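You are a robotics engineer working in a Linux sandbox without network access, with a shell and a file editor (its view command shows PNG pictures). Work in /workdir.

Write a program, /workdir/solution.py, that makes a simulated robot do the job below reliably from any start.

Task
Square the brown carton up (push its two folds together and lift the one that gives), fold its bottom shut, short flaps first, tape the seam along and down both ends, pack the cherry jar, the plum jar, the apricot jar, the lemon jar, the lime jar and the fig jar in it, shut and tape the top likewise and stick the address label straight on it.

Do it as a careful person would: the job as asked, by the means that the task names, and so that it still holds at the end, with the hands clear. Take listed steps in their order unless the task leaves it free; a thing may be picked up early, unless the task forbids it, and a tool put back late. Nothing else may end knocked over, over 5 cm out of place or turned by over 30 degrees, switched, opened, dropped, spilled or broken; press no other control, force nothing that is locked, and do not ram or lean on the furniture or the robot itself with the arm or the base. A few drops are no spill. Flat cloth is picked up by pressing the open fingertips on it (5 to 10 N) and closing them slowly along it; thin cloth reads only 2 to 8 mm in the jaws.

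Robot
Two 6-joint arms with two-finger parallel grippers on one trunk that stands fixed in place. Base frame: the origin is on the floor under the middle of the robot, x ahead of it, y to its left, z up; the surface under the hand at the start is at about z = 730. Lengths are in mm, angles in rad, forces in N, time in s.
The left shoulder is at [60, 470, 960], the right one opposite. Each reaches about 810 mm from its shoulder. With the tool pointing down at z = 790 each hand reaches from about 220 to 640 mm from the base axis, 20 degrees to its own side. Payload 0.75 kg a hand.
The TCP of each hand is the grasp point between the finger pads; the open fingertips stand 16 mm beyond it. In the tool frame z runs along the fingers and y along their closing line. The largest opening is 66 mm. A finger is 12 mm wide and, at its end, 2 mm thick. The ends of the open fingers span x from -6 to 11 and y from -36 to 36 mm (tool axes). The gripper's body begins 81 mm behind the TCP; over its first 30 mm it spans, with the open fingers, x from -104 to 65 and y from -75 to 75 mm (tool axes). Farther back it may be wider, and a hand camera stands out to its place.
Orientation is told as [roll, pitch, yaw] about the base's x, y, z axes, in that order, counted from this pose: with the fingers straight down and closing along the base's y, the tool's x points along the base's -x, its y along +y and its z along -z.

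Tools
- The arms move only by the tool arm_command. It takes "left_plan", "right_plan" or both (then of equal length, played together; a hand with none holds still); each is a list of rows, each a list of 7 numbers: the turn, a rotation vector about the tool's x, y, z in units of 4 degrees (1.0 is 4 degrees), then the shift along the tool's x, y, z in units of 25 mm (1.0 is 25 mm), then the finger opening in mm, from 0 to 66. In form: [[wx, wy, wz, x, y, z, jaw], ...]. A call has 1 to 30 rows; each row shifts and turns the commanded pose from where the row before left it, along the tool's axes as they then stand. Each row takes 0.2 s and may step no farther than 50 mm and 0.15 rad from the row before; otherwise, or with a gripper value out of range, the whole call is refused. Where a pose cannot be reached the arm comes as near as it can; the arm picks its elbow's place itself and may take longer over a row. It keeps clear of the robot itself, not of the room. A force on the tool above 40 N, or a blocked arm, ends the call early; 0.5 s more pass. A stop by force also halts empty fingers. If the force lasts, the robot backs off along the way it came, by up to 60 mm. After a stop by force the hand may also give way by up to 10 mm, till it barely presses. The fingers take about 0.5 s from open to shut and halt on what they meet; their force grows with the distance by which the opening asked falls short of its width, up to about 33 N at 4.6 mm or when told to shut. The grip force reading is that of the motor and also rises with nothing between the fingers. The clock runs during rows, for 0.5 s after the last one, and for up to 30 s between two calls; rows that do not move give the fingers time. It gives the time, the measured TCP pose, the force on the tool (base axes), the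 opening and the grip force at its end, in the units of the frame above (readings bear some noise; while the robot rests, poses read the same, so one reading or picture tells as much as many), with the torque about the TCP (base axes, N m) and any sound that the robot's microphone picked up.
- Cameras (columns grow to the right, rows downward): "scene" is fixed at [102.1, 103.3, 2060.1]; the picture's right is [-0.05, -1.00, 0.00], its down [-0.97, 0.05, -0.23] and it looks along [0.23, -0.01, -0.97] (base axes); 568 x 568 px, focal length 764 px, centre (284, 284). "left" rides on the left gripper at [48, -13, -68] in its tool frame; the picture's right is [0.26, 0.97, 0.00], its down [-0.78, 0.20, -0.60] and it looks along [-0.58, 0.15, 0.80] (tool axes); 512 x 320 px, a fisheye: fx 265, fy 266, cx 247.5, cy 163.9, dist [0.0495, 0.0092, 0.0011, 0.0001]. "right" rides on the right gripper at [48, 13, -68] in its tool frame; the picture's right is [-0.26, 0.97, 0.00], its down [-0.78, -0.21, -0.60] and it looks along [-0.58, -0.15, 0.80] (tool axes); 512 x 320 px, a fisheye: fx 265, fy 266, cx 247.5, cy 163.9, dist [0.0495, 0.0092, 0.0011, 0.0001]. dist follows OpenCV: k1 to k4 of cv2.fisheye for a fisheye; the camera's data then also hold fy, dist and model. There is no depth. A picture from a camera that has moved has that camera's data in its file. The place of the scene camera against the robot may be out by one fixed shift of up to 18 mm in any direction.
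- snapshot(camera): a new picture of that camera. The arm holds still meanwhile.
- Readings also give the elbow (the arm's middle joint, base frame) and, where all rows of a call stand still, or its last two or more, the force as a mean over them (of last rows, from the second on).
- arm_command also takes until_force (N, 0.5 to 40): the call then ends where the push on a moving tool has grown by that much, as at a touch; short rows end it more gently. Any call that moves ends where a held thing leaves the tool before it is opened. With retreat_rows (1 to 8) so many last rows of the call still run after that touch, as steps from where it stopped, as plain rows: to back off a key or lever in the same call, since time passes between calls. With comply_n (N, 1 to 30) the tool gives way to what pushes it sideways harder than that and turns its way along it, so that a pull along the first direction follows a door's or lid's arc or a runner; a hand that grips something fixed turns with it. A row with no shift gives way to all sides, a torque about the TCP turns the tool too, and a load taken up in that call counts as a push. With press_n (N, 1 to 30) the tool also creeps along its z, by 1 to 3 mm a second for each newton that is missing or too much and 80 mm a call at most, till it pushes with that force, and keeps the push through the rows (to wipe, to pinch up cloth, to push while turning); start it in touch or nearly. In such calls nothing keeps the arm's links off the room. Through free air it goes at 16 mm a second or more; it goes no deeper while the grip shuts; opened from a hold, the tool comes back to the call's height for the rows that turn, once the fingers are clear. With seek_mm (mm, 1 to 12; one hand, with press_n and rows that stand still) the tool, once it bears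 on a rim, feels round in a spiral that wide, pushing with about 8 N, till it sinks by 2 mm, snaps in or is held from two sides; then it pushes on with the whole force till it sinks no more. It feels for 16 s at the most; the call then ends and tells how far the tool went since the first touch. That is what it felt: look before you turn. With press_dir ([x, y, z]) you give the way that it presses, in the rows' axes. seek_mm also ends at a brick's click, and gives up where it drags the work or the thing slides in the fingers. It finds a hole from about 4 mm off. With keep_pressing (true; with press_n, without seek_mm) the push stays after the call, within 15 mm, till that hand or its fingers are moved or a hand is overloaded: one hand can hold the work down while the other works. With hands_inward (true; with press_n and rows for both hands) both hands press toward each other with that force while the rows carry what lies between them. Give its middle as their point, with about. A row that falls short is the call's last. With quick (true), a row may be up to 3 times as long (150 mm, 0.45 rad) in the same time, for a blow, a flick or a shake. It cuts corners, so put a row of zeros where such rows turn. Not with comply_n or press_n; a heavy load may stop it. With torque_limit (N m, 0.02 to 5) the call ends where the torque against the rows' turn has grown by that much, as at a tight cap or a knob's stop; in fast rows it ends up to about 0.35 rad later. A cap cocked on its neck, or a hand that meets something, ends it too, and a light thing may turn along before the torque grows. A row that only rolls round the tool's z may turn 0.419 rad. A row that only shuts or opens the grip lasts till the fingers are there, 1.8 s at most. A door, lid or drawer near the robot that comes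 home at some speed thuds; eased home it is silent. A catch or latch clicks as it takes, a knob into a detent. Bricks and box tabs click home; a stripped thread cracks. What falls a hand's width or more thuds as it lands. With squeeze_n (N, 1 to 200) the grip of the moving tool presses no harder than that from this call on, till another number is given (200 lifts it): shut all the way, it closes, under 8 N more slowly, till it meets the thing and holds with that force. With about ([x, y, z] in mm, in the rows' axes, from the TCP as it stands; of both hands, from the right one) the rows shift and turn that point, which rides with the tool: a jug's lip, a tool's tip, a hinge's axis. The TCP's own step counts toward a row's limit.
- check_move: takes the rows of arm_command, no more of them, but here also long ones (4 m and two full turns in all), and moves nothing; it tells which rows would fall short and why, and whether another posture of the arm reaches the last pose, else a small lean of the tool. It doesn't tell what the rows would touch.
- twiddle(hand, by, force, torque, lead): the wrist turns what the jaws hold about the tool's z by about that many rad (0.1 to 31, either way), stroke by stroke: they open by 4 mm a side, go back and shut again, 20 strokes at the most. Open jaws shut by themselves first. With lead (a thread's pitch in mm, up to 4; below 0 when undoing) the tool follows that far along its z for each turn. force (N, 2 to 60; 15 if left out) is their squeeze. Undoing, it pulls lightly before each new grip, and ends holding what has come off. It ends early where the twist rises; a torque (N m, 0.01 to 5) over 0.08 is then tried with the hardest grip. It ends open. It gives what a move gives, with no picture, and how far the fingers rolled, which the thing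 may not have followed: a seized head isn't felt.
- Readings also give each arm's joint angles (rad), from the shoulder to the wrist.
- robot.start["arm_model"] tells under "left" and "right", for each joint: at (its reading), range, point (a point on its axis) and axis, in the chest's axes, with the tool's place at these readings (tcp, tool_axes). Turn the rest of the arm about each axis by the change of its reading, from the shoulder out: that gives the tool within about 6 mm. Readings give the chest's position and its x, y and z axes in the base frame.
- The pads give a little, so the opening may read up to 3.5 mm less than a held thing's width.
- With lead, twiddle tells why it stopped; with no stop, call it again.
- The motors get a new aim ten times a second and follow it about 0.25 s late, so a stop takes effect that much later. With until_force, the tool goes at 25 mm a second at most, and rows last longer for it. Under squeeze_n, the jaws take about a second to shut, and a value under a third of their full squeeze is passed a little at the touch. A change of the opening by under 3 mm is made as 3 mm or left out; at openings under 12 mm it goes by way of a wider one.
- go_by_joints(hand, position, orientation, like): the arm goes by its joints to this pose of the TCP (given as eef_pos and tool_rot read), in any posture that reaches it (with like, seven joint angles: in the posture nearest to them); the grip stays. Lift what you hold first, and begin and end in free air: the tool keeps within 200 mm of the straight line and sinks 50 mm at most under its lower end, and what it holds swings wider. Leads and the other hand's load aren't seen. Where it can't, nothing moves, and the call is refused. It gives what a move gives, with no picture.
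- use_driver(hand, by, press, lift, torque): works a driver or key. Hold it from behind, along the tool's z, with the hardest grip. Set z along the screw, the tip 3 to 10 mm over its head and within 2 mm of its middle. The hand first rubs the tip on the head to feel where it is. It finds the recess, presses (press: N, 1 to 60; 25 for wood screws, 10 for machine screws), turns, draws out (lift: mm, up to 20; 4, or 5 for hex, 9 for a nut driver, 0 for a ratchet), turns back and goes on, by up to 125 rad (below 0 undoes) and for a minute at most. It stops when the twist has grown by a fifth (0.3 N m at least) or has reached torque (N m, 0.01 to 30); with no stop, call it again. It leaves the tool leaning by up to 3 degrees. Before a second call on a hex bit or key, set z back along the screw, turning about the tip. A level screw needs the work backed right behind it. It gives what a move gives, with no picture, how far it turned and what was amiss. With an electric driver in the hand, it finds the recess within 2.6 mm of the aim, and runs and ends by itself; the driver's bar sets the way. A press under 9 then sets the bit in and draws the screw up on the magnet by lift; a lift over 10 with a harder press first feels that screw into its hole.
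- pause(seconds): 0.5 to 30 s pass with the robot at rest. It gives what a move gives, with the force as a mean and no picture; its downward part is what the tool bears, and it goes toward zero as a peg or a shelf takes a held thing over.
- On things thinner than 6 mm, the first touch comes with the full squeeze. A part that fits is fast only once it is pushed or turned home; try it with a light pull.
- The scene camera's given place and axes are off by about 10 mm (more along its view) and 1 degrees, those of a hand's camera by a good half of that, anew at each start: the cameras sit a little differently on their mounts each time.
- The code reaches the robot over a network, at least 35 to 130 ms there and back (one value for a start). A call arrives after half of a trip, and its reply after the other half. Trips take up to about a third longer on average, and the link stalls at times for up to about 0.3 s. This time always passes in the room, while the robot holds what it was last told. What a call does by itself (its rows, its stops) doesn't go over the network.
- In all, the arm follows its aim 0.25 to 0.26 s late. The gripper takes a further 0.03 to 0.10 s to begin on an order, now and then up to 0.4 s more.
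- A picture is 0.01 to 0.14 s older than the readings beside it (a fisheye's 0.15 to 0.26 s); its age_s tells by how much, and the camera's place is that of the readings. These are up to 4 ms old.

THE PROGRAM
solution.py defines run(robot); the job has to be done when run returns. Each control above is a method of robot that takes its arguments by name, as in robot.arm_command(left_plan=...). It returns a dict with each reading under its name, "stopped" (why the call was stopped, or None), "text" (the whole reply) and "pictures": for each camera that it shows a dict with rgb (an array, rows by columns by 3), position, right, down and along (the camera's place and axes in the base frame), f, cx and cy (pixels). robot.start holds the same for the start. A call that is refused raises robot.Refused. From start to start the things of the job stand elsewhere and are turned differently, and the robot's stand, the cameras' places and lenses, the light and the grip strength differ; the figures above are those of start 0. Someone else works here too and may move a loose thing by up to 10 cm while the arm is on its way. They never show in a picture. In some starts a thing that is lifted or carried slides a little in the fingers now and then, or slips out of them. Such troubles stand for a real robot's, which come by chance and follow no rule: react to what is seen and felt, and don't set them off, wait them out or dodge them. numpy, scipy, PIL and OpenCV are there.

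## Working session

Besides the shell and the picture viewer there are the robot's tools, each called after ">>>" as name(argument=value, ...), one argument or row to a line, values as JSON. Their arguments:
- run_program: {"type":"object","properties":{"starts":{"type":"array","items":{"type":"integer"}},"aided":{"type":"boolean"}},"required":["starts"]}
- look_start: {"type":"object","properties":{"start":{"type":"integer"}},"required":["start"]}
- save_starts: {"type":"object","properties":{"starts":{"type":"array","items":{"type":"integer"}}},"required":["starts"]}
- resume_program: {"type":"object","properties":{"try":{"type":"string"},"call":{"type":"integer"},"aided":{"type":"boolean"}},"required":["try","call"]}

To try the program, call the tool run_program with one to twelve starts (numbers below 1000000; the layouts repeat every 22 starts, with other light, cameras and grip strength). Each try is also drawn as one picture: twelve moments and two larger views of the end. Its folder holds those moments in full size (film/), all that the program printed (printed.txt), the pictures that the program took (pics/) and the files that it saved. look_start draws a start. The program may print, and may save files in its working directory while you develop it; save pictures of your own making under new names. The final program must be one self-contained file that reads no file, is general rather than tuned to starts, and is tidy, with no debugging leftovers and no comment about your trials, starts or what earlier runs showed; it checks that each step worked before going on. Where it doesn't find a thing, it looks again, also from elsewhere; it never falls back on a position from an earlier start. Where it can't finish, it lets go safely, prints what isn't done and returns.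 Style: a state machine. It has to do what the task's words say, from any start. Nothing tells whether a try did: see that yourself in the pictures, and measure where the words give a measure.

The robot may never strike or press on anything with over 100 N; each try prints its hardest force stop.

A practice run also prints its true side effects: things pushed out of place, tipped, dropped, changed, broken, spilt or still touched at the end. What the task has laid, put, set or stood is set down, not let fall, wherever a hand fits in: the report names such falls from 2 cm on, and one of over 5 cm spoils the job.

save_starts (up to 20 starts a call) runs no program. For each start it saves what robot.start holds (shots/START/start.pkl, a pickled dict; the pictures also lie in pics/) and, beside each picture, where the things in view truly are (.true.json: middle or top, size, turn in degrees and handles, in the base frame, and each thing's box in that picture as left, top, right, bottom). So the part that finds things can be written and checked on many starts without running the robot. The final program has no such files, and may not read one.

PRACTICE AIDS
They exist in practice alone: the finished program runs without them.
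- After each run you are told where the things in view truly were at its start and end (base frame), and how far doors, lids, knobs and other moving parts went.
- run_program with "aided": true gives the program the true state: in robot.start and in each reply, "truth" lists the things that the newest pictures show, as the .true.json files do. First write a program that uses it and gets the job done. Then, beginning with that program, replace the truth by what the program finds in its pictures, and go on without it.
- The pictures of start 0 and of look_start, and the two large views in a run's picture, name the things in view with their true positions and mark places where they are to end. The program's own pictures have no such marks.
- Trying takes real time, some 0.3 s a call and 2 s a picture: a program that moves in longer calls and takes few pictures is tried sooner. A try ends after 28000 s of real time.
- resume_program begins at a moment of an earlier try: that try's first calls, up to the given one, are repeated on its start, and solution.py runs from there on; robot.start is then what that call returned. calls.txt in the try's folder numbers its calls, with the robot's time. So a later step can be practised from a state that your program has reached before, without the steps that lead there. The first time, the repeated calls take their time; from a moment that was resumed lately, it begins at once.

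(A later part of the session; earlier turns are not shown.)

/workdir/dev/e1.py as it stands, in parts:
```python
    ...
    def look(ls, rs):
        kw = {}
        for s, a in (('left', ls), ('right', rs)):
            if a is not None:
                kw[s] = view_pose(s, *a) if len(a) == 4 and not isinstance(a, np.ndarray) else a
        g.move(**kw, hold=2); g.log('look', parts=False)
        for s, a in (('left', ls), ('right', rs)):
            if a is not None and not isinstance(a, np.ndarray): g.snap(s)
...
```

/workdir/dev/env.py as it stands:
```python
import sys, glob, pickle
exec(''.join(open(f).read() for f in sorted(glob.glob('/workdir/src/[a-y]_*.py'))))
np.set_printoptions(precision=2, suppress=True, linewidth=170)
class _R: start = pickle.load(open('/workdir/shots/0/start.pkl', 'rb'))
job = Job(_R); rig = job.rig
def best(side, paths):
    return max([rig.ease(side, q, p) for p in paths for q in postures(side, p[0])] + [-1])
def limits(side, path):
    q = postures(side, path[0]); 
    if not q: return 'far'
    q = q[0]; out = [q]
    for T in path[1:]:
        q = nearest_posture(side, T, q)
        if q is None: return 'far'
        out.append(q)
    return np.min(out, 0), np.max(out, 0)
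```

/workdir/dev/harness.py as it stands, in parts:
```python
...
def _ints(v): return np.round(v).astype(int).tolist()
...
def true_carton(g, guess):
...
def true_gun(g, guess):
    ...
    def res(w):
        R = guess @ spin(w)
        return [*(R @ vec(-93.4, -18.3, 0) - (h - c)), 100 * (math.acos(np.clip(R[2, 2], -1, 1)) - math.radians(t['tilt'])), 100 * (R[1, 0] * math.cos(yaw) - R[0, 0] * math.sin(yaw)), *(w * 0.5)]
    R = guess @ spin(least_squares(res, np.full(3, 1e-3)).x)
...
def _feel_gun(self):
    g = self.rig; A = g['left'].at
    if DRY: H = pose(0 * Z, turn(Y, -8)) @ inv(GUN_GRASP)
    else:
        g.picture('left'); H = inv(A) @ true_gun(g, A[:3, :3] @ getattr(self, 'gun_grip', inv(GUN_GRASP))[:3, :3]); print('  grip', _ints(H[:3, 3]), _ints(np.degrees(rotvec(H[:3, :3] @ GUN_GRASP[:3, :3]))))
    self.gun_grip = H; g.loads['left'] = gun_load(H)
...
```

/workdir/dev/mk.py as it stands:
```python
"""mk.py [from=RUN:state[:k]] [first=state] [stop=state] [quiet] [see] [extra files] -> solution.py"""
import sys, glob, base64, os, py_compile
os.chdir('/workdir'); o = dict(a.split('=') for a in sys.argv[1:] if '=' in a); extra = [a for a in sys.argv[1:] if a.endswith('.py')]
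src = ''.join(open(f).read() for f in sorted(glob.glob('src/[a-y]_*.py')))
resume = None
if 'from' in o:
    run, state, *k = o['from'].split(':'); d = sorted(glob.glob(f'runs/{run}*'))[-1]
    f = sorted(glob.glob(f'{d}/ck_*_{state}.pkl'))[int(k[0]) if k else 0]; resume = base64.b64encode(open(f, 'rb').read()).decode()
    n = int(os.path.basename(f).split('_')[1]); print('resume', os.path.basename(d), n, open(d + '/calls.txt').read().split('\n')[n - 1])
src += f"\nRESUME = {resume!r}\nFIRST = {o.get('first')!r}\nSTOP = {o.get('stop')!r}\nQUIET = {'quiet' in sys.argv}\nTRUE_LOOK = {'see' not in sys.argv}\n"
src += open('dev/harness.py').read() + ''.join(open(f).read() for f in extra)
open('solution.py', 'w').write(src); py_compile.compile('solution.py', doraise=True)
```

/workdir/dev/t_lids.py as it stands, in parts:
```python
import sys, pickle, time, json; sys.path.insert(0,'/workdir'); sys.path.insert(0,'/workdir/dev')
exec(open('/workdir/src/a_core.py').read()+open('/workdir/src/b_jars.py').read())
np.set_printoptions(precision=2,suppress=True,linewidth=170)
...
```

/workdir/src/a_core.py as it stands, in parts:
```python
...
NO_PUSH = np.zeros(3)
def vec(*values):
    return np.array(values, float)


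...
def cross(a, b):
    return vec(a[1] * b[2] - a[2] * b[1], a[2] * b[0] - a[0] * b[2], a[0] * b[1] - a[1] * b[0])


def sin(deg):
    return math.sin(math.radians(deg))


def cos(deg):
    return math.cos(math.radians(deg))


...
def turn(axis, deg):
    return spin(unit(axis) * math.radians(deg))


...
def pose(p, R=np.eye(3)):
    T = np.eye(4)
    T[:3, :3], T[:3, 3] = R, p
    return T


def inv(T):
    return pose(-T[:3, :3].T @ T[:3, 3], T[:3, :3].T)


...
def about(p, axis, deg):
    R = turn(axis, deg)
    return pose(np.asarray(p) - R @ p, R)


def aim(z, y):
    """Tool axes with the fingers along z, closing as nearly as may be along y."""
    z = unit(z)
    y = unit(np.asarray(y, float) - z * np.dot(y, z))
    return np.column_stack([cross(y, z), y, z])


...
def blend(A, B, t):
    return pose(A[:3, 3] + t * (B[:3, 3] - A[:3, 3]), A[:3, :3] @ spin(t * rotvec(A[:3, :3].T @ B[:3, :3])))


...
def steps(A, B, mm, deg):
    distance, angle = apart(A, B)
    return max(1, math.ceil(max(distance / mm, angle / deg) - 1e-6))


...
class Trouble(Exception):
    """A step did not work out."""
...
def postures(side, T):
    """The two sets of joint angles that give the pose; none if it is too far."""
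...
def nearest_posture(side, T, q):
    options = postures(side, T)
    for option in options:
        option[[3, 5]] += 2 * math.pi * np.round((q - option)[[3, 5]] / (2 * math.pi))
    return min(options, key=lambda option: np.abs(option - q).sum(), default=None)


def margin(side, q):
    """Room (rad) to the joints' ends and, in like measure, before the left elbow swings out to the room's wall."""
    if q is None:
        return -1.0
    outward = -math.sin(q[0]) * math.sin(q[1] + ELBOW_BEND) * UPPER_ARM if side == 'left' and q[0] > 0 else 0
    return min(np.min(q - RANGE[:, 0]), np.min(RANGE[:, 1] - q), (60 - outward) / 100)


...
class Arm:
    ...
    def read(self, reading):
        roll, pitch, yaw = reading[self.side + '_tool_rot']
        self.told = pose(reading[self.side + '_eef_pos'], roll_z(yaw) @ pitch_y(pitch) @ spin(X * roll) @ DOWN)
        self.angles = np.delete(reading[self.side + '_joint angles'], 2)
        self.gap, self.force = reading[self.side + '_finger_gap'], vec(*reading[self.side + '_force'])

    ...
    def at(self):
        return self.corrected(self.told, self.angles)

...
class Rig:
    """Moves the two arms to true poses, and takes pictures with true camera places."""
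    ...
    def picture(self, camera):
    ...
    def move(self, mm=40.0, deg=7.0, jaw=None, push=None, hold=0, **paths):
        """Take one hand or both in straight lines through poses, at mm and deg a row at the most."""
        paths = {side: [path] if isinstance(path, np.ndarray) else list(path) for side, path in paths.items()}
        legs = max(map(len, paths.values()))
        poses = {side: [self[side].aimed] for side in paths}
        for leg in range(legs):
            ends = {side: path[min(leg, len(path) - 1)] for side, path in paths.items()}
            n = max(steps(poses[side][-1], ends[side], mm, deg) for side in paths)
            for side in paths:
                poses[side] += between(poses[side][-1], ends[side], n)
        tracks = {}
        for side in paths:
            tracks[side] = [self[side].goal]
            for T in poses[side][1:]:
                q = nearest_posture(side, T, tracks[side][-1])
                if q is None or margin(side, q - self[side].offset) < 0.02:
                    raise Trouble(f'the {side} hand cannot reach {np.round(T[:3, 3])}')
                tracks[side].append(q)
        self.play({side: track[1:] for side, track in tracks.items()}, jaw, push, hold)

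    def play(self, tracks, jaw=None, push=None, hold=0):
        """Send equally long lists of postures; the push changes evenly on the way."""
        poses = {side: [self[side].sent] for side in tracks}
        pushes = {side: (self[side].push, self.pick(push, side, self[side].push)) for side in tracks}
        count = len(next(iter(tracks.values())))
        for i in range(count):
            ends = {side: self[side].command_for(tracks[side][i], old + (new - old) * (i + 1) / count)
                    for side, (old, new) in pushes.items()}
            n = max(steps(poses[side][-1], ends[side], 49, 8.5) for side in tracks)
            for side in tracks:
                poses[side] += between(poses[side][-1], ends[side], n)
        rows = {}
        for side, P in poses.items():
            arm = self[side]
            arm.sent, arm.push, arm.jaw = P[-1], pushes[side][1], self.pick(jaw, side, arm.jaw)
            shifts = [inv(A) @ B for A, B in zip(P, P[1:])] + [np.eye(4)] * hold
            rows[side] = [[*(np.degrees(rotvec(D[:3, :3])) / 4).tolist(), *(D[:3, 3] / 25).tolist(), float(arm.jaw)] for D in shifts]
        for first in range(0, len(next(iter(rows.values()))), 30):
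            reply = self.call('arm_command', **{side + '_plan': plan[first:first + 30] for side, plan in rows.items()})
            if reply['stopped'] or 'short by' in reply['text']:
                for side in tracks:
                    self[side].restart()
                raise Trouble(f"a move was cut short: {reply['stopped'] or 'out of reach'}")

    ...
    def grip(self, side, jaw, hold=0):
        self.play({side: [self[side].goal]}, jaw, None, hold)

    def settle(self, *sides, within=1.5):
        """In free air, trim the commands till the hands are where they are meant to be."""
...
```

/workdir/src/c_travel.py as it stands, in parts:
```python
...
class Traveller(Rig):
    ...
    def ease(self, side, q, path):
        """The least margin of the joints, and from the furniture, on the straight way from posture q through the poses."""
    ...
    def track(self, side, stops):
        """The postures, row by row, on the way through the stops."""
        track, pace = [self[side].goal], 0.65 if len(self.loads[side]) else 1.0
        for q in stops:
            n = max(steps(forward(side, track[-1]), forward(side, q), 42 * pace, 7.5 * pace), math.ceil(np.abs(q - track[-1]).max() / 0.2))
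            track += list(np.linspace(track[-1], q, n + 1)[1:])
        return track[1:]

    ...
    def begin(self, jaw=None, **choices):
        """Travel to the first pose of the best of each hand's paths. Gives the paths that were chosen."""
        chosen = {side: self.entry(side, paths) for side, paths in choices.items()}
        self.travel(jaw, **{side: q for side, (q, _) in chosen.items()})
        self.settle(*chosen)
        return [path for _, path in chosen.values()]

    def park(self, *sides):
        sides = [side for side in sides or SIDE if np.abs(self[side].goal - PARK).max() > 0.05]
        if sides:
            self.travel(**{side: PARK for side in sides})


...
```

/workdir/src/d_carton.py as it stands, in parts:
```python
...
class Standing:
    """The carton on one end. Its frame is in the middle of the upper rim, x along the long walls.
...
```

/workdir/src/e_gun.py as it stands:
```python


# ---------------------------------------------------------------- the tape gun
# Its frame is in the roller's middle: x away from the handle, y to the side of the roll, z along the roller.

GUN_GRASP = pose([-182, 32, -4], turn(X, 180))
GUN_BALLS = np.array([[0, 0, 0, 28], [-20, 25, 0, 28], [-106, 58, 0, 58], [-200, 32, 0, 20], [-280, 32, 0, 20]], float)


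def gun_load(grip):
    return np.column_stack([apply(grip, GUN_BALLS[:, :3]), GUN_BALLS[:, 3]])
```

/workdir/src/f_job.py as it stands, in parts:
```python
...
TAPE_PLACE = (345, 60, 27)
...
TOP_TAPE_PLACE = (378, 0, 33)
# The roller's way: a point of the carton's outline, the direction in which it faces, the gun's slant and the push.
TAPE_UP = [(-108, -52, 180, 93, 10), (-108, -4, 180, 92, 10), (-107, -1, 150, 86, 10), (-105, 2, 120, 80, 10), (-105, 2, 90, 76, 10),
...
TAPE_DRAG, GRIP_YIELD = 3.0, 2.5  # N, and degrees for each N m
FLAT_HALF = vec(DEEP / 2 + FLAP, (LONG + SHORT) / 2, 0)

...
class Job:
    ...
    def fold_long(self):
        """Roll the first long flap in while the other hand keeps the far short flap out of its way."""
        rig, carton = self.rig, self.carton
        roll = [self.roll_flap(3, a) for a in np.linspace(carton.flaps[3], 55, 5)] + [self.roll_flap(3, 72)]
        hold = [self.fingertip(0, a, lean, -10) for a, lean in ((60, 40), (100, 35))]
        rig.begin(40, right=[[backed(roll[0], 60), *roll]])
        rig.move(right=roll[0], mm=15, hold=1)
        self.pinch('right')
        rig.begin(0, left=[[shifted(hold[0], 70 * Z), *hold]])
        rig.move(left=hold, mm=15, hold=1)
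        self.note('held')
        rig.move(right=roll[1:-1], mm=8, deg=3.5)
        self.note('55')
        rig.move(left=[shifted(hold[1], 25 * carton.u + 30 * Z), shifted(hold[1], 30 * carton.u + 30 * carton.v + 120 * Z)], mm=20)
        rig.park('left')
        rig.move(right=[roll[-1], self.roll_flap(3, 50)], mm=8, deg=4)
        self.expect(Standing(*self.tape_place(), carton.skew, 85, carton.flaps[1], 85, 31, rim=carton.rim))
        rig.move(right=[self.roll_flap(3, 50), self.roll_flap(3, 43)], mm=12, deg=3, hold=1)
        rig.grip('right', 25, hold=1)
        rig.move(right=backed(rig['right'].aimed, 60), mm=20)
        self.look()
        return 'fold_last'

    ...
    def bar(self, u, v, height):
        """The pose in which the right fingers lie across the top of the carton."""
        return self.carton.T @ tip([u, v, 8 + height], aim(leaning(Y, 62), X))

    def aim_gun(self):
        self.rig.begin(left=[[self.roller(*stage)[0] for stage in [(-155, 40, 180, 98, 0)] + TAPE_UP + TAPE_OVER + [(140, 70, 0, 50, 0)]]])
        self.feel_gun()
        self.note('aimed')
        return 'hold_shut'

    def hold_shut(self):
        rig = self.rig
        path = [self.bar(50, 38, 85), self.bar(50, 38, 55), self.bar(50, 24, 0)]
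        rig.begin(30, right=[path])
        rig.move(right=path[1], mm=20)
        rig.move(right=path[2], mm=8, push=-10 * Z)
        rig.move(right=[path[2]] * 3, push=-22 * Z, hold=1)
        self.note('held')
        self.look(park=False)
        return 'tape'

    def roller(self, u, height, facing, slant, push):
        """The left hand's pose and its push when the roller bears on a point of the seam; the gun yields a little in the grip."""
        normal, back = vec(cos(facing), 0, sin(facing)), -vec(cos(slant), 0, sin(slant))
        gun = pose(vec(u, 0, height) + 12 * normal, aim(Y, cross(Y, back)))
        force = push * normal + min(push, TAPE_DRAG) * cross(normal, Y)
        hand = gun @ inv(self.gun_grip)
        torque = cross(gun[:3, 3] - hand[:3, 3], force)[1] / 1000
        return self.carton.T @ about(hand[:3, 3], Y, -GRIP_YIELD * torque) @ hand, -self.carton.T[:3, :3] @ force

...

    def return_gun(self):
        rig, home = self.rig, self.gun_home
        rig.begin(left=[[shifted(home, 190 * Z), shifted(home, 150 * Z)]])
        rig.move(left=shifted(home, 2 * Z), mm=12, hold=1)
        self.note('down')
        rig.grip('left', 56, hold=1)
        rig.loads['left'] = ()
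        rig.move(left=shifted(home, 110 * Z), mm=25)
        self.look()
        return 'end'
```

View /workdir/runs/061_start0/film.png

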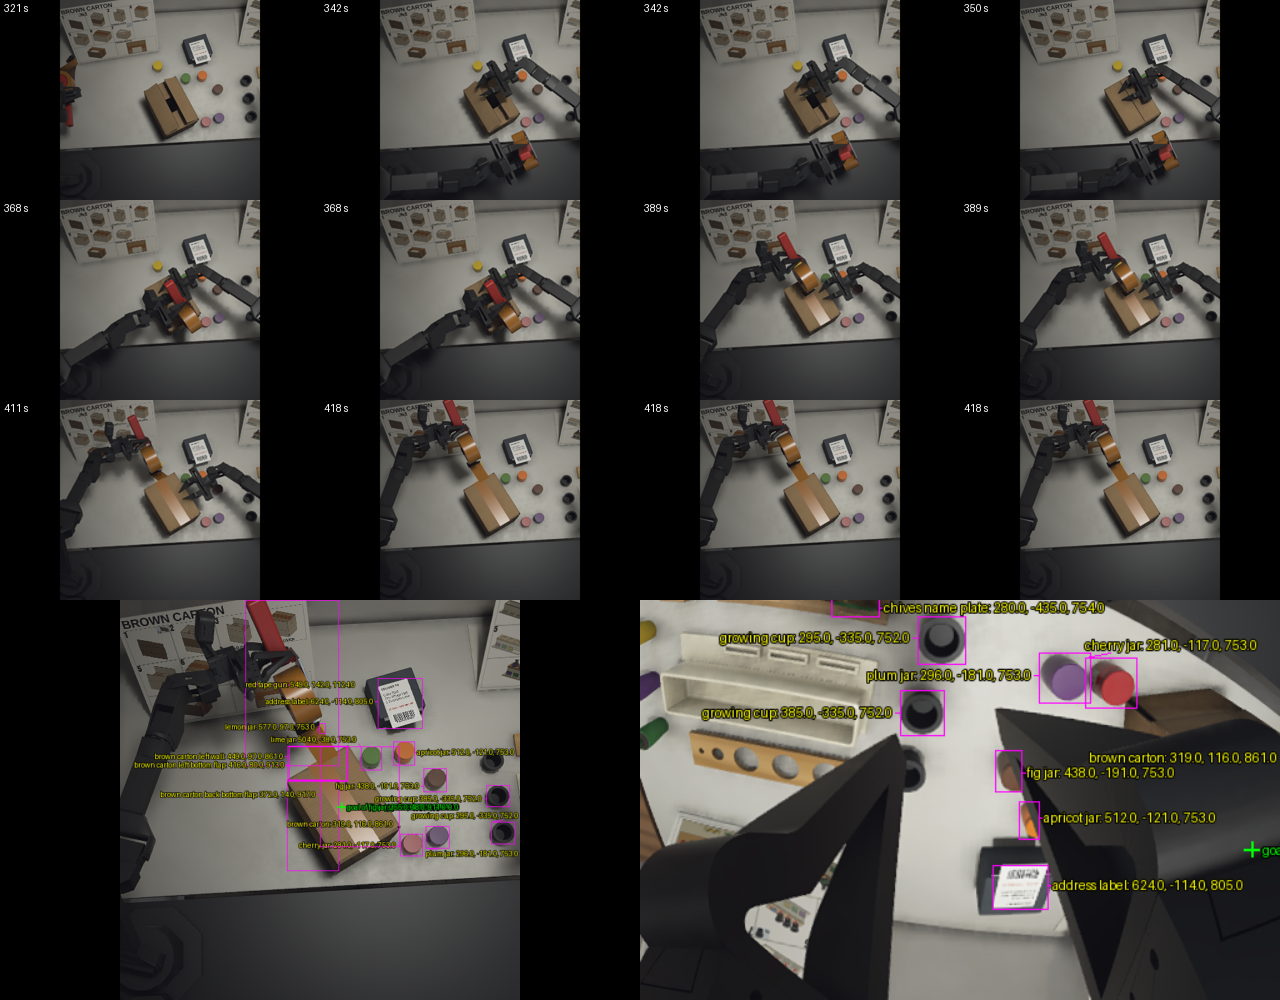

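```bash
cd /workdir
cat > dev/s8.py <<'E'
exec(open('/workdir/dev/env.py').read())
for place,rim in ((TAPE_PLACE,917),(TOP_TAPE_PLACE,845)):
  job.carton=Standing(*place,0,90,90,90,90,rim=rim)
  for near,t0,t1,far in ((95,80,48,28),(98,92,70,30),(98,95,85,30),(105,100,90,35),(110,100,90,35)):
    out=[]
    for droop in (0,7,14,21,28):
        job.gun_grip=pose(0*Z,turn(Y,-droop))@inv(GUN_GRASP); rig.loads['left']=gun_load(job.gun_grip)
        st=[(-145,40,180,near,0),(-108,-58,180,near,6),(-108,-3,180,near,6),(-104,2,90,t0,8),(106,2,90,t1,8),(120,-8,0,far+10,0),(108,-3,0,far,7),(108,-58,0,far,7),(108,-58,0,55,7),(140,70,0,50,0)]
        out.append(round(best('left',[[job.roller(*s)[0] for s in st]]),2))
    print(place,near,t0,t1,far,out)
E
timeout 300 python3 dev/s8.py
```

```text
(345, 60, 27) 95 80 48 28 [0.35, 0.35, np.float64(-0.28), np.float64(-0.34), 0.35]
(345, 60, 27) 98 92 70 30 [0.35, 0.35, np.float64(0.01), np.float64(-0.13), 0.35]
(345, 60, 27) 98 95 85 30 [0.35, 0.35, np.float64(-0.07), np.float64(-0.25), 0.35]
(345, 60, 27) 105 100 90 35 [0.35, 0.35, np.float64(0.04), np.float64(-0.37), 0.35]
(345, 60, 27) 110 100 90 35 [0.35, 0.35, np.float64(0.04), np.float64(-0.37), 0.35]
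(378, 0, 33) 95 80 48 28 [np.float64(0.24), np.float64(0.24), np.float64(0.24), np.float64(-0.06), np.float64(-0.01)]
(378, 0, 33) 98 92 70 30 [np.float64(0.18), np.float64(0.18), np.float64(0.18), np.float64(-0.08), np.float64(0.14)]
(378, 0, 33) 98 95 85 30 [np.float64(0.18), np.float64(0.18), np.float64(0.18), np.float64(-0.02), np.float64(0.18)]
(378, 0, 33) 105 100 90 35 [np.float64(0.05), np.float64(0.05), np.float64(0.05), np.float64(0.05), np.float64(0.05)]
(378, 0, 33) 110 100 90 35 [np.float64(-0.04), np.float64(-0.04), np.float64(-0.04), np.float64(-0.04), np.float64(-0.04)]
```

```bash
cd /workdir; python3 - <<'E'
s=open('src/a_core.py').read()
a=s.index("        tracks = {}\n        for side in paths:"); b=s.index("    def play(self")
s=s[:a]+'''        tracks, row = {side: [self[side].goal] for side in paths}, 1
        while row < len(poses[side]):
            ahead = {side: nearest_posture(side, poses[side][row], tracks[side][-1]) for side in paths}
            for side, q in ahead.items():
                if q is None or margin(side, q - self[side].offset) < 0.02:
                    raise Trouble(f'the {side} hand cannot reach {np.round(poses[side][row][:3, 3])}')
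            if any(np.abs(q - tracks[side][-1]).max() > 0.25 and steps(*poses[side][row - 1:row + 1], 1, 0.3) > 1 for side, q in ahead.items()):
                for P in poses.values():  # the joints would have to swing fast: take a half step
                    P.insert(row, blend(P[row - 1], P[row], 0.5))
                continue
            tracks, row = {side: tracks[side] + [q] for side, q in ahead.items()}, row + 1
        self.play({side: track[1:] for side, track in tracks.items()}, jaw, push, hold)

'''+s[b:]
open('src/a_core.py','w').write(s)

s=open('src/f_job.py').read()
a=s.index("# The roller's way"); b=s.index("FLAT_HALF =")
s=s[:a]+s[b:]
a=s.index("    def aim_gun(self)"); b=s.index("    def hold_shut")
s=s[:a]+'''    def aim_gun(self):
        self.rig.begin(left=[[self.roller(stage, tilt)[0] for part in way for stage in part] for way, tilt in self.tape_ways()])
        self.feel_gun()
        self.note('aimed')
        return 'hold_shut'

'''+s[b:]
a=s.index("    def roller(self"); b=s.index("    def return_gun")
s=s[:a]+'''    def roller(self, stage, tilt):
        """The left hand's pose and its push at a stage of the roller's way; the gun yields a little in the grip."""
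        u, height, slant, along, up = stage
        force, back = vec(along, 0, up), -vec(cos(slant), 0, sin(slant))
        gun = pose([u, 0, height], turn(X, tilt) @ aim(Y, cross(Y, back)))
        hand = gun @ inv(self.gun_grip)
        torque = cross(gun[:3, 3] - hand[:3, 3], force)[1] / 1000
        return self.carton.T @ about(hand[:3, 3], Y, -GRIP_YIELD * torque) @ hand, -self.carton.T[:3, :3] @ force

    def tape_ways(self):
        """The first of the roller's ways, with the gun's tilt, that keeps the wrist well bent; or the best of them."""
        options = []
        for tilt in (0, 2, -2, 4, -4):
            for slants in ((97, 92, 80), (103, 100, 90), (93, 75, 62)):
                way = roller_way(*slants)
                path = [self.roller(stage, tilt)[0] for part in way for stage in part]
                options.append((max([self.rig.ease('left', q, path) for q in postures('left', path[0])], default=-1), way, tilt))
                if options[-1][0] > 0.1:
                    return [options[-1][1:]]
        return [max(options, key=lambda option: option[0])[1:]]

    def roll(self, stages, tilt, mm=7):
        for stage in stages:
            hand, push = self.roller(stage, tilt)
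            self.rig.move(left=hand, push=push, mm=mm, deg=4)
            self.note(str(stage[:2]))

    def tape(self):
        rig = self.rig
        self.look(park=False)
        self.feel_gun()
        ((approach, near, first, second, far, cut, away), tilt), = self.tape_ways()
        rig['left'].bearing = self.gun_grip[:3, 3]
        self.roll(approach, tilt, 20)
        self.roll(near + first, tilt)
        rig.move(right=self.bar(50, 24, 18), mm=10, push=NO_PUSH)
        rig.move(right=[self.bar(50, -50, 18), self.bar(0, -50, 18)], mm=20)
        rig.move(right=self.bar(0, -50, 0), mm=6, push=-22 * Z, hold=1)
        self.note('pinned')
        self.roll(second + far + cut, tilt)
        self.roll(away, tilt, 15)
        rig['left'].bearing = np.zeros(3)
        rig.move(right=self.bar(0, -50, 70), mm=15, push=NO_PUSH)
        rig.park('right')
        self.look(park=False)
        return 'return_gun'

'''+s[b:]
s=s.replace("""        self.note('held')
        self.look(park=False)
        return 'tape'""","""        self.note('held')
        return 'tape'""")
open('src/f_job.py','w').write(s)
open('src/e_gun.py','a').write('''

GRIP_YIELD = 2.5  # degrees for each N m
BY_WALL, ON_TOP = 120.5, 14.5  # the roller's middle when it touches an end wall or the top


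def roller_way(near, first, last, far=30):
    """The stages of taping: the roller's place along the seam and its height, the gun's slant, and the force on the roller.

    The roller leaves the carton at each edge and lands anew; there it first rolls back a little, so that no bit is left out.
    """
    return ([(-165, 40, near, 0, 0), (-145, -57, near, 0, 0)],
            [(-BY_WALL, -57, near, -6, 0), (-BY_WALL, -45, near, -6, -4), (-BY_WALL, -3, near, -6, -5)],
            [(-126, 12, near, -1, -4), (-112, 24, first, -2, -4), (-96, 22, first, -4, -2), (-96, ON_TOP, first, -2, 6),
             (-105, ON_TOP, first, 1, 8), (-85, ON_TOP, first, -5, 8), (-10, ON_TOP, (first + last) / 2, -5, 8)],
            [(108, ON_TOP, last, -5, 8)],
            [(126, 14, (2 * last + far) / 3, -5, 0), (134, -2, far + 12, -4, 2), (130, -14, far, -2, 3), (BY_WALL, -14, far, 6, 1),
             (BY_WALL, -4, far, 7, -2), (BY_WALL, -25, far, 7, 5), (BY_WALL, -58, far, 7, 5)],
            [(BY_WALL, -58, 56, 7, 0)],
            [(150, -45, 50, 0, 0), (150, 70, 50, 0, 0)])
''')
E
cat > dev/s8.py <<'E'
exec(open('/workdir/dev/env.py').read())
for place,rim in ((TAPE_PLACE,917),(TOP_TAPE_PLACE,845)):
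    job.carton=Standing(*place,0,90,90,90,90,rim=rim); out=[]
    for droop in range(0,33,3):
        job.gun_grip=pose(0*Z,turn(Y,-droop))@inv(GUN_GRASP); rig.loads['left']=gun_load(job.gun_grip)
        (way,tilt),=job.tape_ways()
        out.append(f"{droop}:{way[0][0][2]}/{tilt}/{best('left',[[job.roller(s,tilt)[0] for p in way for s in p]]):.2f}")
    print(*out)
E
timeout 300 python3 dev/s8.py
cat > dev/x3.py <<'E'

def _roll(self, stages, tilt, mm=7):
    g = self.rig; QU = []
    for stage in stages:
        hand, push = self.roller(stage, tilt); g.heard = set(); g.move(left=hand, push=push, mm=mm, deg=4)
        B = inv(true_carton(g, self.carton).T) @ true_gun(g, g['left'].at[:3, :3] @ self.gun_grip[:3, :3])
        txt = ''.join(l[6:] for l in g.reading['text'].split('\n') if l.startswith('heard'))
        A = inv(self.carton.T) @ g['left'].at @ self.gun_grip
        print(f"   {_ints(stage[:3])} -> {_ints(B[:3,3])} h{math.degrees(math.atan2(-B[2, 0], -B[0, 0])):.0f} ax{_ints(57 * B[[0, 2], 2])} rigid{_ints(A[:3,3])} g{g['left'].gap:.1f}{txt}".replace(', ', ','))
Job.roll = _roll
_l2 = Rig.call
def _quiet(self, name, **a):
    import io, contextlib
    b = io.StringIO()
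    with contextlib.redirect_stdout(b): r = _l2(self, name, **a)
    if 'heard' not in b.getvalue(): print(b.getvalue(), end='')
    return r
Rig.call = _quiet
E
python3 dev/mk.py from=059:tape stop=return_gun dev/x3.py
```

```text
0:97/0/0.25 3:97/0/0.25 6:97/0/0.25 9:97/0/0.25 12:97/0/0.25 15:93/2/0.28 18:97/0/0.25 21:97/2/0.25 24:97/0/0.25 27:97/0/0.25 30:97/0/0.25
0:93/0/0.13 3:93/0/0.13 6:93/0/0.13 9:93/0/0.13 12:93/0/0.13 15:93/0/0.13 18:93/0/0.13 21:93/-2/0.12 24:93/4/0.15 27:93/2/0.14 30:93/0/0.13
resume 059_start0 187 187 349.5 s snapshot
```

>>> resume_program(
  try="059_start0",
  call=187,
  aided=true,
)

```text
start 0: the program ran to its end; ended at 374 s after 19 calls; force stops 0; side effects: pc gun is still touched; picture: runs/062_start0/film.png
truly, at the start (base frame, mm): cherry jar middle [352.0, -91.0, 753.0], turned 42.0 degrees; brown carton inside top [357.0, 255.0, 808.0], turned -90.0 degrees; plum jar middle [296.0, -181.0, 753.0], turned 144.0 degrees; apricot jar middle [512.0, -121.0, 753.0], turned -179.0 degrees; lemon jar middle [577.0, 97.0, 753.0], turned -28.0 degrees; lime jar middle [504.0, -38.0, 753.0], turned -81.0 degrees; fig jar middle [438.0, -191.0, 753.0], turned 176.0 degrees; address label middle [624.0, -114.0, 805.0], turned -76.0 degrees; brown carton back wall middle [406.0, 105.0, 741.0], turned to 178.0 degrees (shut 90.0, open 0.0); brown carton back bottom flap middle [312.0, 105.0, 741.0], turned to 0.0 degrees (shut 90.0, open 0.0); brown carton right wall middle [406.0, 75.0, 734.0], turned to 2.0 degrees (shut 90.0, open 0.0); brown carton right bottom flap middle [316.0, 75.0, 734.0], turned to -0.0 degrees (shut 90.0, open 0.0); brown carton back top flap middle [500.0, 105.0, 741.0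], turned to 0.0 degrees (shut 90.0, open 0.0); brown carton left wall middle [407.0, 285.0, 738.0], turned to 2.0 degrees (shut 90.0, open 0.0); brown carton front bottom flap middle [313.0, 255.0, 732.0], turned to 0.0 degrees (shut 90.0, open 0.0); brown carton left bottom flap middle [317.0, 285.0, 738.0], turned to 0.0 degrees (shut 90.0, open 0.0)
truly, at the end (base frame, mm): brown carton middle [448.0, 194.0, 861.0], turned -165.0 degrees; cherry jar middle [281.0, -117.0, 753.0], turned 42.0 degrees; brown carton inside top [468.0, 120.0, 911.0], turned -165.0 degrees; plum jar middle [296.0, -181.0, 753.0], turned 144.0 degrees; apricot jar middle [512.0, -121.0, 753.0], turned -179.0 degrees; lemon jar middle [607.0, 106.0, 753.0], turned -7.0 degrees; lime jar middle [504.0, -38.0, 753.0], turned -81.0 degrees; fig jar middle [438.0, -191.0, 753.0], turned 176.0 degrees; address label middle [624.0, -114.0, 805.0], turned -76.0 degrees; red tape gun middle [301.0, 16.0, 1048.0], turned 41.0 degrees; brown carton right wall middle [365.0, 92.0, 861.0], turned to 89.5 degrees (shut 90.0, open 0.0); brown carton back wall middle [487.0, 46.0, 861.0], turned to 90.5 degrees (shut 90.0, open 0.0); brown carton right bottom flap middle [402.0, 102.0, 913.0], turned to 89.7 degrees (shut 90.0, open 0.0); brown carton back bottom flap middle [477.0, 83.0, 918.0], turned to 89.3 degrees (shut 90.0, open 0.0); brown carton right top flap middle [365.0, 92.0, 772.0], turned to -0.0 degrees (shut 90.0, open 0.0); brown carton back top flap middle [488.0, 46.0, 768.0], turned to -0.4 degrees (shut 90.0, open 0.0)
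truly, parts that move: brown carton back wall turns from 90 (shut) to 0 (open) degrees: 178 at the start, 90.2 to 178 on the way, 90.5 at the end; brown carton back bottom flap turns from 90 (shut) to 0 (open) degrees: 0 at the start, 0 to 89.3 on the way, 89.3 at the end; brown carton right wall turns from 90 (shut) to 0 (open) degrees: 2 at the start, 2 to 89.5 on the way, 89.5 at the end; brown carton right bottom flap turns from 90 (shut) to 0 (open) degrees: -0 at the start, -0 to 90 on the way, 89.7 at the end; brown carton back top flap turns from 90 (shut) to 0 (open) degrees: 0 at the start, -0.4 to 0 on the way, -0.4 at the end; brown carton left wall turns from 90 (shut) to 0 (open) degrees: 2 at the start, 2 to 89.8 on the way, 89.8 at the end; brown carton front bottom flap turns from 90 (shut) to 0 (open) degrees: 0 at the start, 0 to 90.3 on the way, 90 at the end; brown carton left bottom flap turns from 90 (shut) to 0 (open) degrees: 0 at the start, 0 to 90 on the way, 89.7 at the end
tape @187
  [349] look S[358,48,27,0,90,90,90,87] t[0.0,0.0,916.93]
  grip [173, 36, 52] [6, -18, 3]
   [-165,40,103] -> [-168,9,43] h102 ax[-8,-1] rigid[-167,-1,45] g21.6
   [-145,-57,103] -> [-144,6,-54] h102 ax[-7,0] rigid[-145,-2,-52] g21.6
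   [-120,-57,103] -> [-122,6,-58] h102 ax[-7,0] rigid[-116,-1,-54] g22.0
   [-120,-45,103] -> [-121,4,-40] h102 ax[-7,-1] rigid[-112,-3,-34] g22.4 rip
   [-120,-3,103] -> [-112,5,10] h104 ax[-6,-2] rigid[-104,-4,15] g22.4 rip
   [-126,12,103] -> [-121,0,21] h104 ax[-3,-2] rigid[-121,-3,24] g21.6
   [-112,24,100] -> [-104,-1,36] h102 ax[-6,-3] rigid[-102,-5,40] g21.6
   [-96,22,100] -> [-80,0,30] h103 ax[-5,-2] rigid[-79,-3,32] g21.6
   [-96,14,100] -> [-94,2,17] h99 ax[-5,-2] rigid[-92,-1,20] g21.6
   [-105,14,100] -> [-119,6,1] h96 ax[-6,0] rigid[-121,3,3] g21.6
   [-85,14,100] -> [-121,8,-8] h90 ax[-9,2] rigid[-100,3,0] g23.2 rip
   [-10,14,95] -> [-122,37,-4] h71 ax[-4,8] rigid[-30,1,0] g28.0
  [374] pinned L e[6,5,-11] 1d F[3,-6,-4] g22 R e[-3,-9,-42] 5d F[0,-1,2] g30 S[468,123,15,0,90,90,90,89] t[-0.0,0.0,916.9] roller[-128,-32,-5] h95 ax[-21,1]
TROUBLE the left hand cannot reach [ 360.   40. 1111.] [1311, 1467, 379]
  [374] at L e[6,5,-11] 1d F[3,-6,-4] g22 R e[-3,-9,-42] 5d F[0,-1,2] g30 S[468,123,15,0,90,90,90,89] t[-0.0,0.0,916.9] roller[-128,-32,-5] h95 ax[-21,1]
```

```bash
cd /workdir; python3 - <<'E'
s=open('src/e_gun.py').read()
a=s.index("def roller_way")
s=s[:a]+'''def roller_way(near, first, last, far=30):
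    """The stages of taping: the roller's place along the seam and its height, the gun's slant, and the force on the roller.

    The roller climbs the near edge lightly, since it would stick there; at the far edge it leaves the carton and lands anew.
    """
    return ([(-165, 40, near, 0, 0), (-135, -60, near, 0, 0)],
            [(-BY_WALL, -60, near, -7, 0), (-BY_WALL, -40, near, -7, 0), (-BY_WALL, 2, near, -7, 0)],
            [(-114, 14, near, -5, 1), (-96, ON_TOP, first, 0, 2), (-94, ON_TOP, first, 0, 9), (0, ON_TOP, (first + last) / 2, 0, 9)],
            [(114, ON_TOP, last, 0, 9)],
            [(128, 12, (2 * last + far) / 3, 0, 1), (134, -2, far + 12, 0, 0), (130, -8, far, 0, 0)],
            [(BY_WALL, -8, far, 7, 0), (BY_WALL, -40, far, 7, 0), (BY_WALL, -64, far, 7, 0)],
            [(BY_WALL, -60, 56, 7, 0)],
            [(150, -45, 50, 0, 0), (150, 70, 50, 0, 0)])
'''
open('src/e_gun.py','w').write(s)
s=open('src/f_job.py').read()
s=s.replace("((approach, near, first, second, far, cut, away), tilt)","((approach, near, first, second, round_edge, far, cut, away), tilt)")
s=s.replace("        self.roll(approach, tilt, 20)\n","        self.roll(approach, tilt, 20)\n        rig.settle('left')\n")
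s=s.replace("        self.roll(second + far + cut, tilt)\n","        self.roll(second + round_edge, tilt)\n        rig.settle('left')\n        self.roll(far + cut, tilt)\n")
open('src/f_job.py','w').write(s)
E
python3 dev/mk.py from=059:tape stop=return_gun dev/x3.py
```

```text
resume 059_start0 187 187 349.5 s snapshot
```

>>> resume_program(
  try="059_start0",
  call=187,
  aided=true,
)

```text
start 0: the program ran to its end; ended at 373 s after 19 calls; force stops 0; side effects: pc carton back bottom is still touched; pc gun is still touched; picture: runs/063_start0/film.png
truly, at the start (base frame, mm): cherry jar middle [352.0, -91.0, 753.0], turned 42.0 degrees; brown carton inside top [357.0, 255.0, 808.0], turned -90.0 degrees; plum jar middle [296.0, -181.0, 753.0], turned 144.0 degrees; apricot jar middle [512.0, -121.0, 753.0], turned -179.0 degrees; lemon jar middle [577.0, 97.0, 753.0], turned -28.0 degrees; lime jar middle [504.0, -38.0, 753.0], turned -81.0 degrees; fig jar middle [438.0, -191.0, 753.0], turned 176.0 degrees; address label middle [624.0, -114.0, 805.0], turned -76.0 degrees; brown carton back wall middle [406.0, 105.0, 741.0], turned to 178.0 degrees (shut 90.0, open 0.0); brown carton back bottom flap middle [312.0, 105.0, 741.0], turned to 0.0 degrees (shut 90.0, open 0.0); brown carton right wall middle [406.0, 75.0, 734.0], turned to 2.0 degrees (shut 90.0, open 0.0); brown carton right bottom flap middle [316.0, 75.0, 734.0], turned to -0.0 degrees (shut 90.0, open 0.0); brown carton back top flap middle [500.0, 105.0, 741.0], turned to 0.0 degrees (shut 90.0, open 0.0); brown carton left wall middle [407.0, 285.0, 738.0], turned to 2.0 degrees (shut 90.0, open 0.0); brown carton front bottom flap middle [313.0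, 255.0, 732.0], turned to 0.0 degrees (shut 90.0, open 0.0); brown carton left bottom flap middle [317.0, 285.0, 738.0], turned to 0.0 degrees (shut 90.0, open 0.0)
truly, at the end (base frame, mm): brown carton middle [421.0, 171.0, 861.0], turned -157.0 degrees; cherry jar middle [281.0, -117.0, 753.0], turned 42.0 degrees; brown carton inside top [450.0, 100.0, 911.0], turned -157.0 degrees; plum jar middle [296.0, -181.0, 753.0], turned 144.0 degrees; apricot jar middle [512.0, -121.0, 753.0], turned -179.0 degrees; lime jar middle [504.0, -38.0, 753.0], turned -81.0 degrees; fig jar middle [438.0, -191.0, 753.0], turned 176.0 degrees; address label middle [624.0, -114.0, 805.0], turned -76.0 degrees; red tape gun middle [294.0, 16.0, 1043.0], turned 100.0 degrees; brown carton right bottom flap middle [387.0, 73.0, 913.0], turned to 89.7 degrees (shut 90.0, open 0.0); brown carton right wall middle [351.0, 59.0, 861.0], turned to 89.7 degrees (shut 90.0, open 0.0); brown carton back bottom flap middle [465.0, 64.0, 919.0], turned to 87.5 degrees (shut 90.0, open 0.0); brown carton back wall middle [479.0, 29.0, 861.0], turned to 90.3 degrees (shut 90.0, open 0.0); brown carton front bottom flap middle [435.0, 136.0, 917.0], turned to 89.9 degrees (shut 90.0, open 0.0); brown carton right top flap middle [351.0, 59.0, 771.0], turned to 0.0 degrees (shut 90.0, open 0.0); brown carton left bottom flap middle [513.0, 126.0, 913.0], turned to 89.7 degrees (shut 90.0, open 0.0)
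truly, parts that move: brown carton back wall turns from 90 (shut) to 0 (open) degrees: 178 at the start, 90.2 to 178 on the way, 90.3 at the end; brown carton back bottom flap turns from 90 (shut) to 0 (open) degrees: 0 at the start, 0 to 87.5 on the way, 87.5 at the end; brown carton right wall turns from 90 (shut) to 0 (open) degrees: 2 at the start, 2 to 89.7 on the way, 89.7 at the end; brown carton right bottom flap turns from 90 (shut) to 0 (open) degrees: -0 at the start, -0 to 90 on the way, 89.7 at the end; brown carton back top flap turns from 90 (shut) to 0 (open) degrees: 0 at the start, 0 to 0 on the way, 0 at the end; brown carton left wall turns from 90 (shut) to 0 (open) degrees: 2 at the start, 2 to 89.8 on the way, 89.7 at the end; brown carton front bottom flap turns from 90 (shut) to 0 (open) degrees: 0 at the start, 0 to 90.3 on the way, 89.9 at the end; brown carton left bottom flap turns from 90 (shut) to 0 (open) degrees: 0 at the start, 0 to 90 on the way, 89.7 at the end
tape @187
  [349] look S[358,48,27,0,90,90,90,87] t[0.0,0.0,916.93]
  grip [173, 36, 52] [6, -18, 3]
   [-165,40,103] -> [-168,8,42] h102 ax[-7,-1] rigid[-167,-1,45] g21.6
   [-135,-60,103] -> [-134,6,-58] h102 ax[-7,0] rigid[-135,-2,-57] g21.6
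   [-120,-60,103] -> [-120,7,-63] h104 ax[-5,0] rigid[-116,0,-60] g22.0
   [-120,-40,103] -> [-121,8,-47] h103 ax[-7,-1] rigid[-113,0,-41] g22.0 rip
   [-120,2,103] -> [-120,10,-4] h103 ax[-8,-1] rigid[-113,0,1] g22.0 rip
   [-114,14,103] -> [-115,7,7] h103 ax[-5,0] rigid[-106,1,13] g22.0
   [-96,14,100] -> [-115,7,7] h96 ax[-4,0] rigid[-106,1,11] g22.0
   [-94,14,100] -> [-121,13,-1] h94 ax[-7,1] rigid[-114,5,2] g22.0 rip
   [0,14,95] -> [-122,23,-7] h65 ax[-11,10] rigid[-55,4,-11] g27.6 rip
  [373] pinned L e[-5,-1,-19] 3d F[4,-5,-4] g22 R e[1,0,-2] 1d F[3,1,24] g30 S[450,103,22,0,90,90,90,88] t[-0.01,0.0,916.81] roller[-124,0,-14] h91 ax[-12,3]
TROUBLE the left hand cannot reach [ 354.   37. 1111.] [1311, 1469, 379]
  [373] at L e[-5,-1,-19] 3d F[4,-5,-4] g22 R e[1,0,-2] 1d F[3,1,24] g30 S[450,103,22,0,90,90,90,88] t[-0.01,0.0,916.81] roller[-124,0,-14] h91 ax[-12,3]
```

```bash
cd /workdir; python3 - <<'E'
s=open('src/e_gun.py').read()
a=s.index("def roller_way")
s=s[:a]+'''def roller_way(near, first, last, far=30):
    """The stages of taping: the roller's place along the seam and its height, the gun's slant, and the force on the roller.

    The roller would stick at the carton's edges, so at each of them it leaves the carton and lands anew.
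    """
    return {'to near end': [(-165, 40, near, 0, 0), (-135, -60, near, 0, 0)],
            'near end': [(-BY_WALL, -60, near, -7, 0), (-BY_WALL, -40, near, -7, 0), (-BY_WALL, 0, near, -7, 0)],
            'to top': [(-126, 14, near, 0, 0), (-116, 30, first, 0, 0), (-96, 24, first, 0, 0)],
            'first half': [(-96, ON_TOP, first, 0, 9), (0, ON_TOP, (first + last) / 2, 0, 9)],
            'second half': [(114, ON_TOP, last, 0, 9)],
            'to far end': [(128, 14, (2 * last + far) / 3, 0, 0), (134, -2, far + 12, 0, 0), (130, -8, far, 0, 0)],
            'far end': [(BY_WALL, -8, far, 7, 0), (BY_WALL, -40, far, 7, 0), (BY_WALL, -64, far, 7, 0)],
            'cut': [(BY_WALL, -60, 56, 7, 0)],
            'away': [(150, -45, 50, 0, 0), (150, 70, 50, 0, 0)]}
'''
open('src/e_gun.py','w').write(s)
s=open('src/f_job.py').read()
s=s.replace("for part in way for stage in part]","for part in way.values() for stage in part]")
a=s.index("        ((approach, near,"); b=s.index("        rig['left'].bearing = np.zeros(3)")
s=s[:a]+'''        (way, tilt), = self.tape_ways()
        rig['left'].bearing = self.gun_grip[:3, 3]
        for part, stages in way.items():
            if part == 'second half':
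                rig.move(right=self.bar(50, 24, 18), mm=10, push=NO_PUSH)
                rig.move(right=[self.bar(50, -50, 18), self.bar(0, -50, 18)], mm=20)
                rig.move(right=self.bar(0, -50, 0), mm=6, push=-22 * Z, hold=1)
            free = not any(stages[0][3:])
            self.roll(stages, tilt, 16 if free else 7)
            if free:
                rig.settle('left')
'''+s[b:]
open('src/f_job.py','w').write(s)
h=open('dev/harness.py').read()
h=h.replace("*(w * 0.5)]","*(w * (300 if len(g.loads['left']) else 0.5, 0.5, 0.5))]")
h=h.replace("true_gun(g, A[:3, :3] @ getattr(self, 'gun_grip', inv(GUN_GRASP))[:3, :3])","true_gun(g, A[:3, :3] @ inv(GUN_GRASP)[:3, :3])")
h=h.replace("        g.picture('left'); H = inv(A)","        g.loads['left'] = gun_load(inv(GUN_GRASP)); g.picture('left'); H = inv(A)")
open('dev/harness.py','w').write(h)
E
python3 dev/mk.py from=059:tape stop=return_gun dev/x3.py
```

```text
resume 059_start0 187 187 349.5 s snapshot
```

>>> resume_program(
  try="059_start0",
  call=187,
  aided=true,
)

```text
start 0: the program ran to its end; ended at 389 s after 26 calls; force stops 0; side effects: pc carton back bottom is still touched; pc gun is still touched; picture: runs/064_start0/film.png
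truly, at the start (base frame, mm): cherry jar middle [352.0, -91.0, 753.0], turned 42.0 degrees; brown carton inside top [357.0, 255.0, 808.0], turned -90.0 degrees; plum jar middle [296.0, -181.0, 753.0], turned 144.0 degrees; apricot jar middle [512.0, -121.0, 753.0], turned -179.0 degrees; lemon jar middle [577.0, 97.0, 753.0], turned -28.0 degrees; lime jar middle [504.0, -38.0, 753.0], turned -81.0 degrees; fig jar middle [438.0, -191.0, 753.0], turned 176.0 degrees; address label middle [624.0, -114.0, 805.0], turned -76.0 degrees; brown carton back wall middle [406.0, 105.0, 741.0], turned to 178.0 degrees (shut 90.0, open 0.0); brown carton back bottom flap middle [312.0, 105.0, 741.0], turned to 0.0 degrees (shut 90.0, open 0.0); brown carton right wall middle [406.0, 75.0, 734.0], turned to 2.0 degrees (shut 90.0, open 0.0); brown carton right bottom flap middle [316.0, 75.0, 734.0], turned to -0.0 degrees (shut 90.0, open 0.0); brown carton back top flap middle [500.0, 105.0, 741.0], turned to 0.0 degrees (shut 90.0, open 0.0); brown carton left wall middle [407.0, 285.0, 738.0], turned to 2.0 degrees (shut 90.0, open 0.0); brown carton front bottom flap middle [313.0, 255.0, 732.0], turned to 0.0 degrees (shut 90.0, open 0.0); brown carton left bottom flap middle [317.0, 285.0, 738.0], turned to 0.0 degrees (shut 90.0, open 0.0)
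truly, at the end (base frame, mm): brown carton middle [320.0, 115.0, 861.0], turned -152.0 degrees; cherry jar middle [281.0, -117.0, 753.0], turned 42.0 degrees; brown carton inside top [355.0, 47.0, 911.0], turned -152.0 degrees; plum jar middle [296.0, -181.0, 753.0], turned 144.0 degrees; apricot jar middle [512.0, -121.0, 753.0], turned -179.0 degrees; lemon jar middle [577.0, 97.0, 753.0], turned -28.0 degrees; lime jar middle [504.0, -38.0, 753.0], turned -81.0 degrees; fig jar middle [438.0, -191.0, 753.0], turned 176.0 degrees; address label middle [624.0, -114.0, 805.0], turned -76.0 degrees; brown carton back bottom flap middle [373.0, 13.0, 917.0], turned to 90.2 degrees (shut 90.0, open 0.0); brown carton back wall middle [390.0, -21.0, 861.0], turned to 90.2 degrees (shut 90.0, open 0.0); red tape gun middle [442.0, 288.0, 1076.0], turned 166.0 degrees; brown carton left bottom flap middle [416.0, 79.0, 913.0], turned to 90.0 degrees (shut 90.0, open 0.0); brown carton right bottom flap middle [294.0, 15.0, 913.0], turned to 90.0 degrees (shut 90.0, open 0.0); brown carton front bottom flap middle [337.0, 81.0, 917.0], turned to 90.3 degrees (shut 90.0, open 0.0); brown carton left wall middle [450.0, 96.0, 861.0], turned to 89.8 degrees (shut 90.0, open 0.0)
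truly, parts that move: brown carton back wall turns from 90 (shut) to 0 (open) degrees: 178 at the start, 90.2 to 178 on the way, 90.2 at the end; brown carton back bottom flap turns from 90 (shut) to 0 (open) degrees: 0 at the start, 0 to 90.2 on the way, 90.2 at the end; brown carton right wall turns from 90 (shut) to 0 (open) degrees: 2 at the start, 2 to 2 on the way, 2 at the end; brown carton right bottom flap turns from 90 (shut) to 0 (open) degrees: -0 at the start, -0 to 90.1 on the way, 90 at the end; brown carton back top flap turns from 90 (shut) to 0 (open) degrees: 0 at the start, 0 to 0 on the way, 0 at the end; brown carton left wall turns from 90 (shut) to 0 (open) degrees: 2 at the start, 2 to 89.8 on the way, 89.8 at the end; brown carton front bottom flap turns from 90 (shut) to 0 (open) degrees: 0 at the start, 0 to 90.4 on the way, 90.3 at the end; brown carton left bottom flap turns from 90 (shut) to 0 (open) degrees: 0 at the start, 0 to 90.1 on the way, 90 at the end
tape @187
  [349] look S[358,48,27,0,90,90,90,87] t[0.0,0.0,916.93]
  grip [176, 36, 45] [0, -17, 2]
   [-165,40,97] -> [-165,-2,44] h97 ax[0,-1] rigid[-165,-2,46] g21.6
   [-135,-60,97] -> [-132,-3,-56] h97 ax[-1,0] rigid[-134,-3,-55] g21.6
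   [-120,-60,97] -> [-120,0,-66] h97 ax[0,0] rigid[-114,1,-62] g22.0
   [-120,-40,97] -> [-121,-1,-48] h97 ax[0,0] rigid[-112,1,-43] g22.0 rip
   [-120,0,97] -> [-118,-3,-6] h97 ax[0,-1] rigid[-111,0,-2] g22.0 rip
   [-126,14,97] -> [-124,-7,9] h98 ax[1,-2] rigid[-125,-1,11] g21.6
   [-116,30,92] -> [-118,-7,25] h92 ax[0,-2] rigid[-118,0,28] g21.6
   [-96,24,92] -> [-100,-8,20] h91 ax[0,-2] rigid[-99,0,22] g21.6
   [-96,14,92] -> [-99,-6,14] h91 ax[0,-2] rigid[-98,0,16] g21.6 rip
   [0,14,86] -> [-10,-9,14] h84 ax[-1,-2] rigid[-11,1,16] g21.6 rip,rip,rip
   [114,14,80] -> [121,-3,-4] h80 ax[-1,0] rigid[119,6,-2] g21.6 rip,rip,rip
   [128,14,63] -> [133,-7,14] h64 ax[-1,-2] rigid[132,1,16] g21.6
   [134,-2,42] -> [138,-7,-6] h43 ax[-2,-2] rigid[136,0,-3] g21.6
   [130,-8,30] -> [133,-8,-13] h31 ax[-2,-2] rigid[131,0,-9] g21.6
TROUBLE a move was cut short: out of reach [1313, 432, 409]
  [389] at L e[0,0,0] 0d F[-9,1,-4] g22 R e[0,0,-2] 0d F[0,-1,25] g30 S[357,50,27,0,90,90,90,90] t[0.0,0.0,916.93] roller[94,231,55] h32 ax[41,-18]
```

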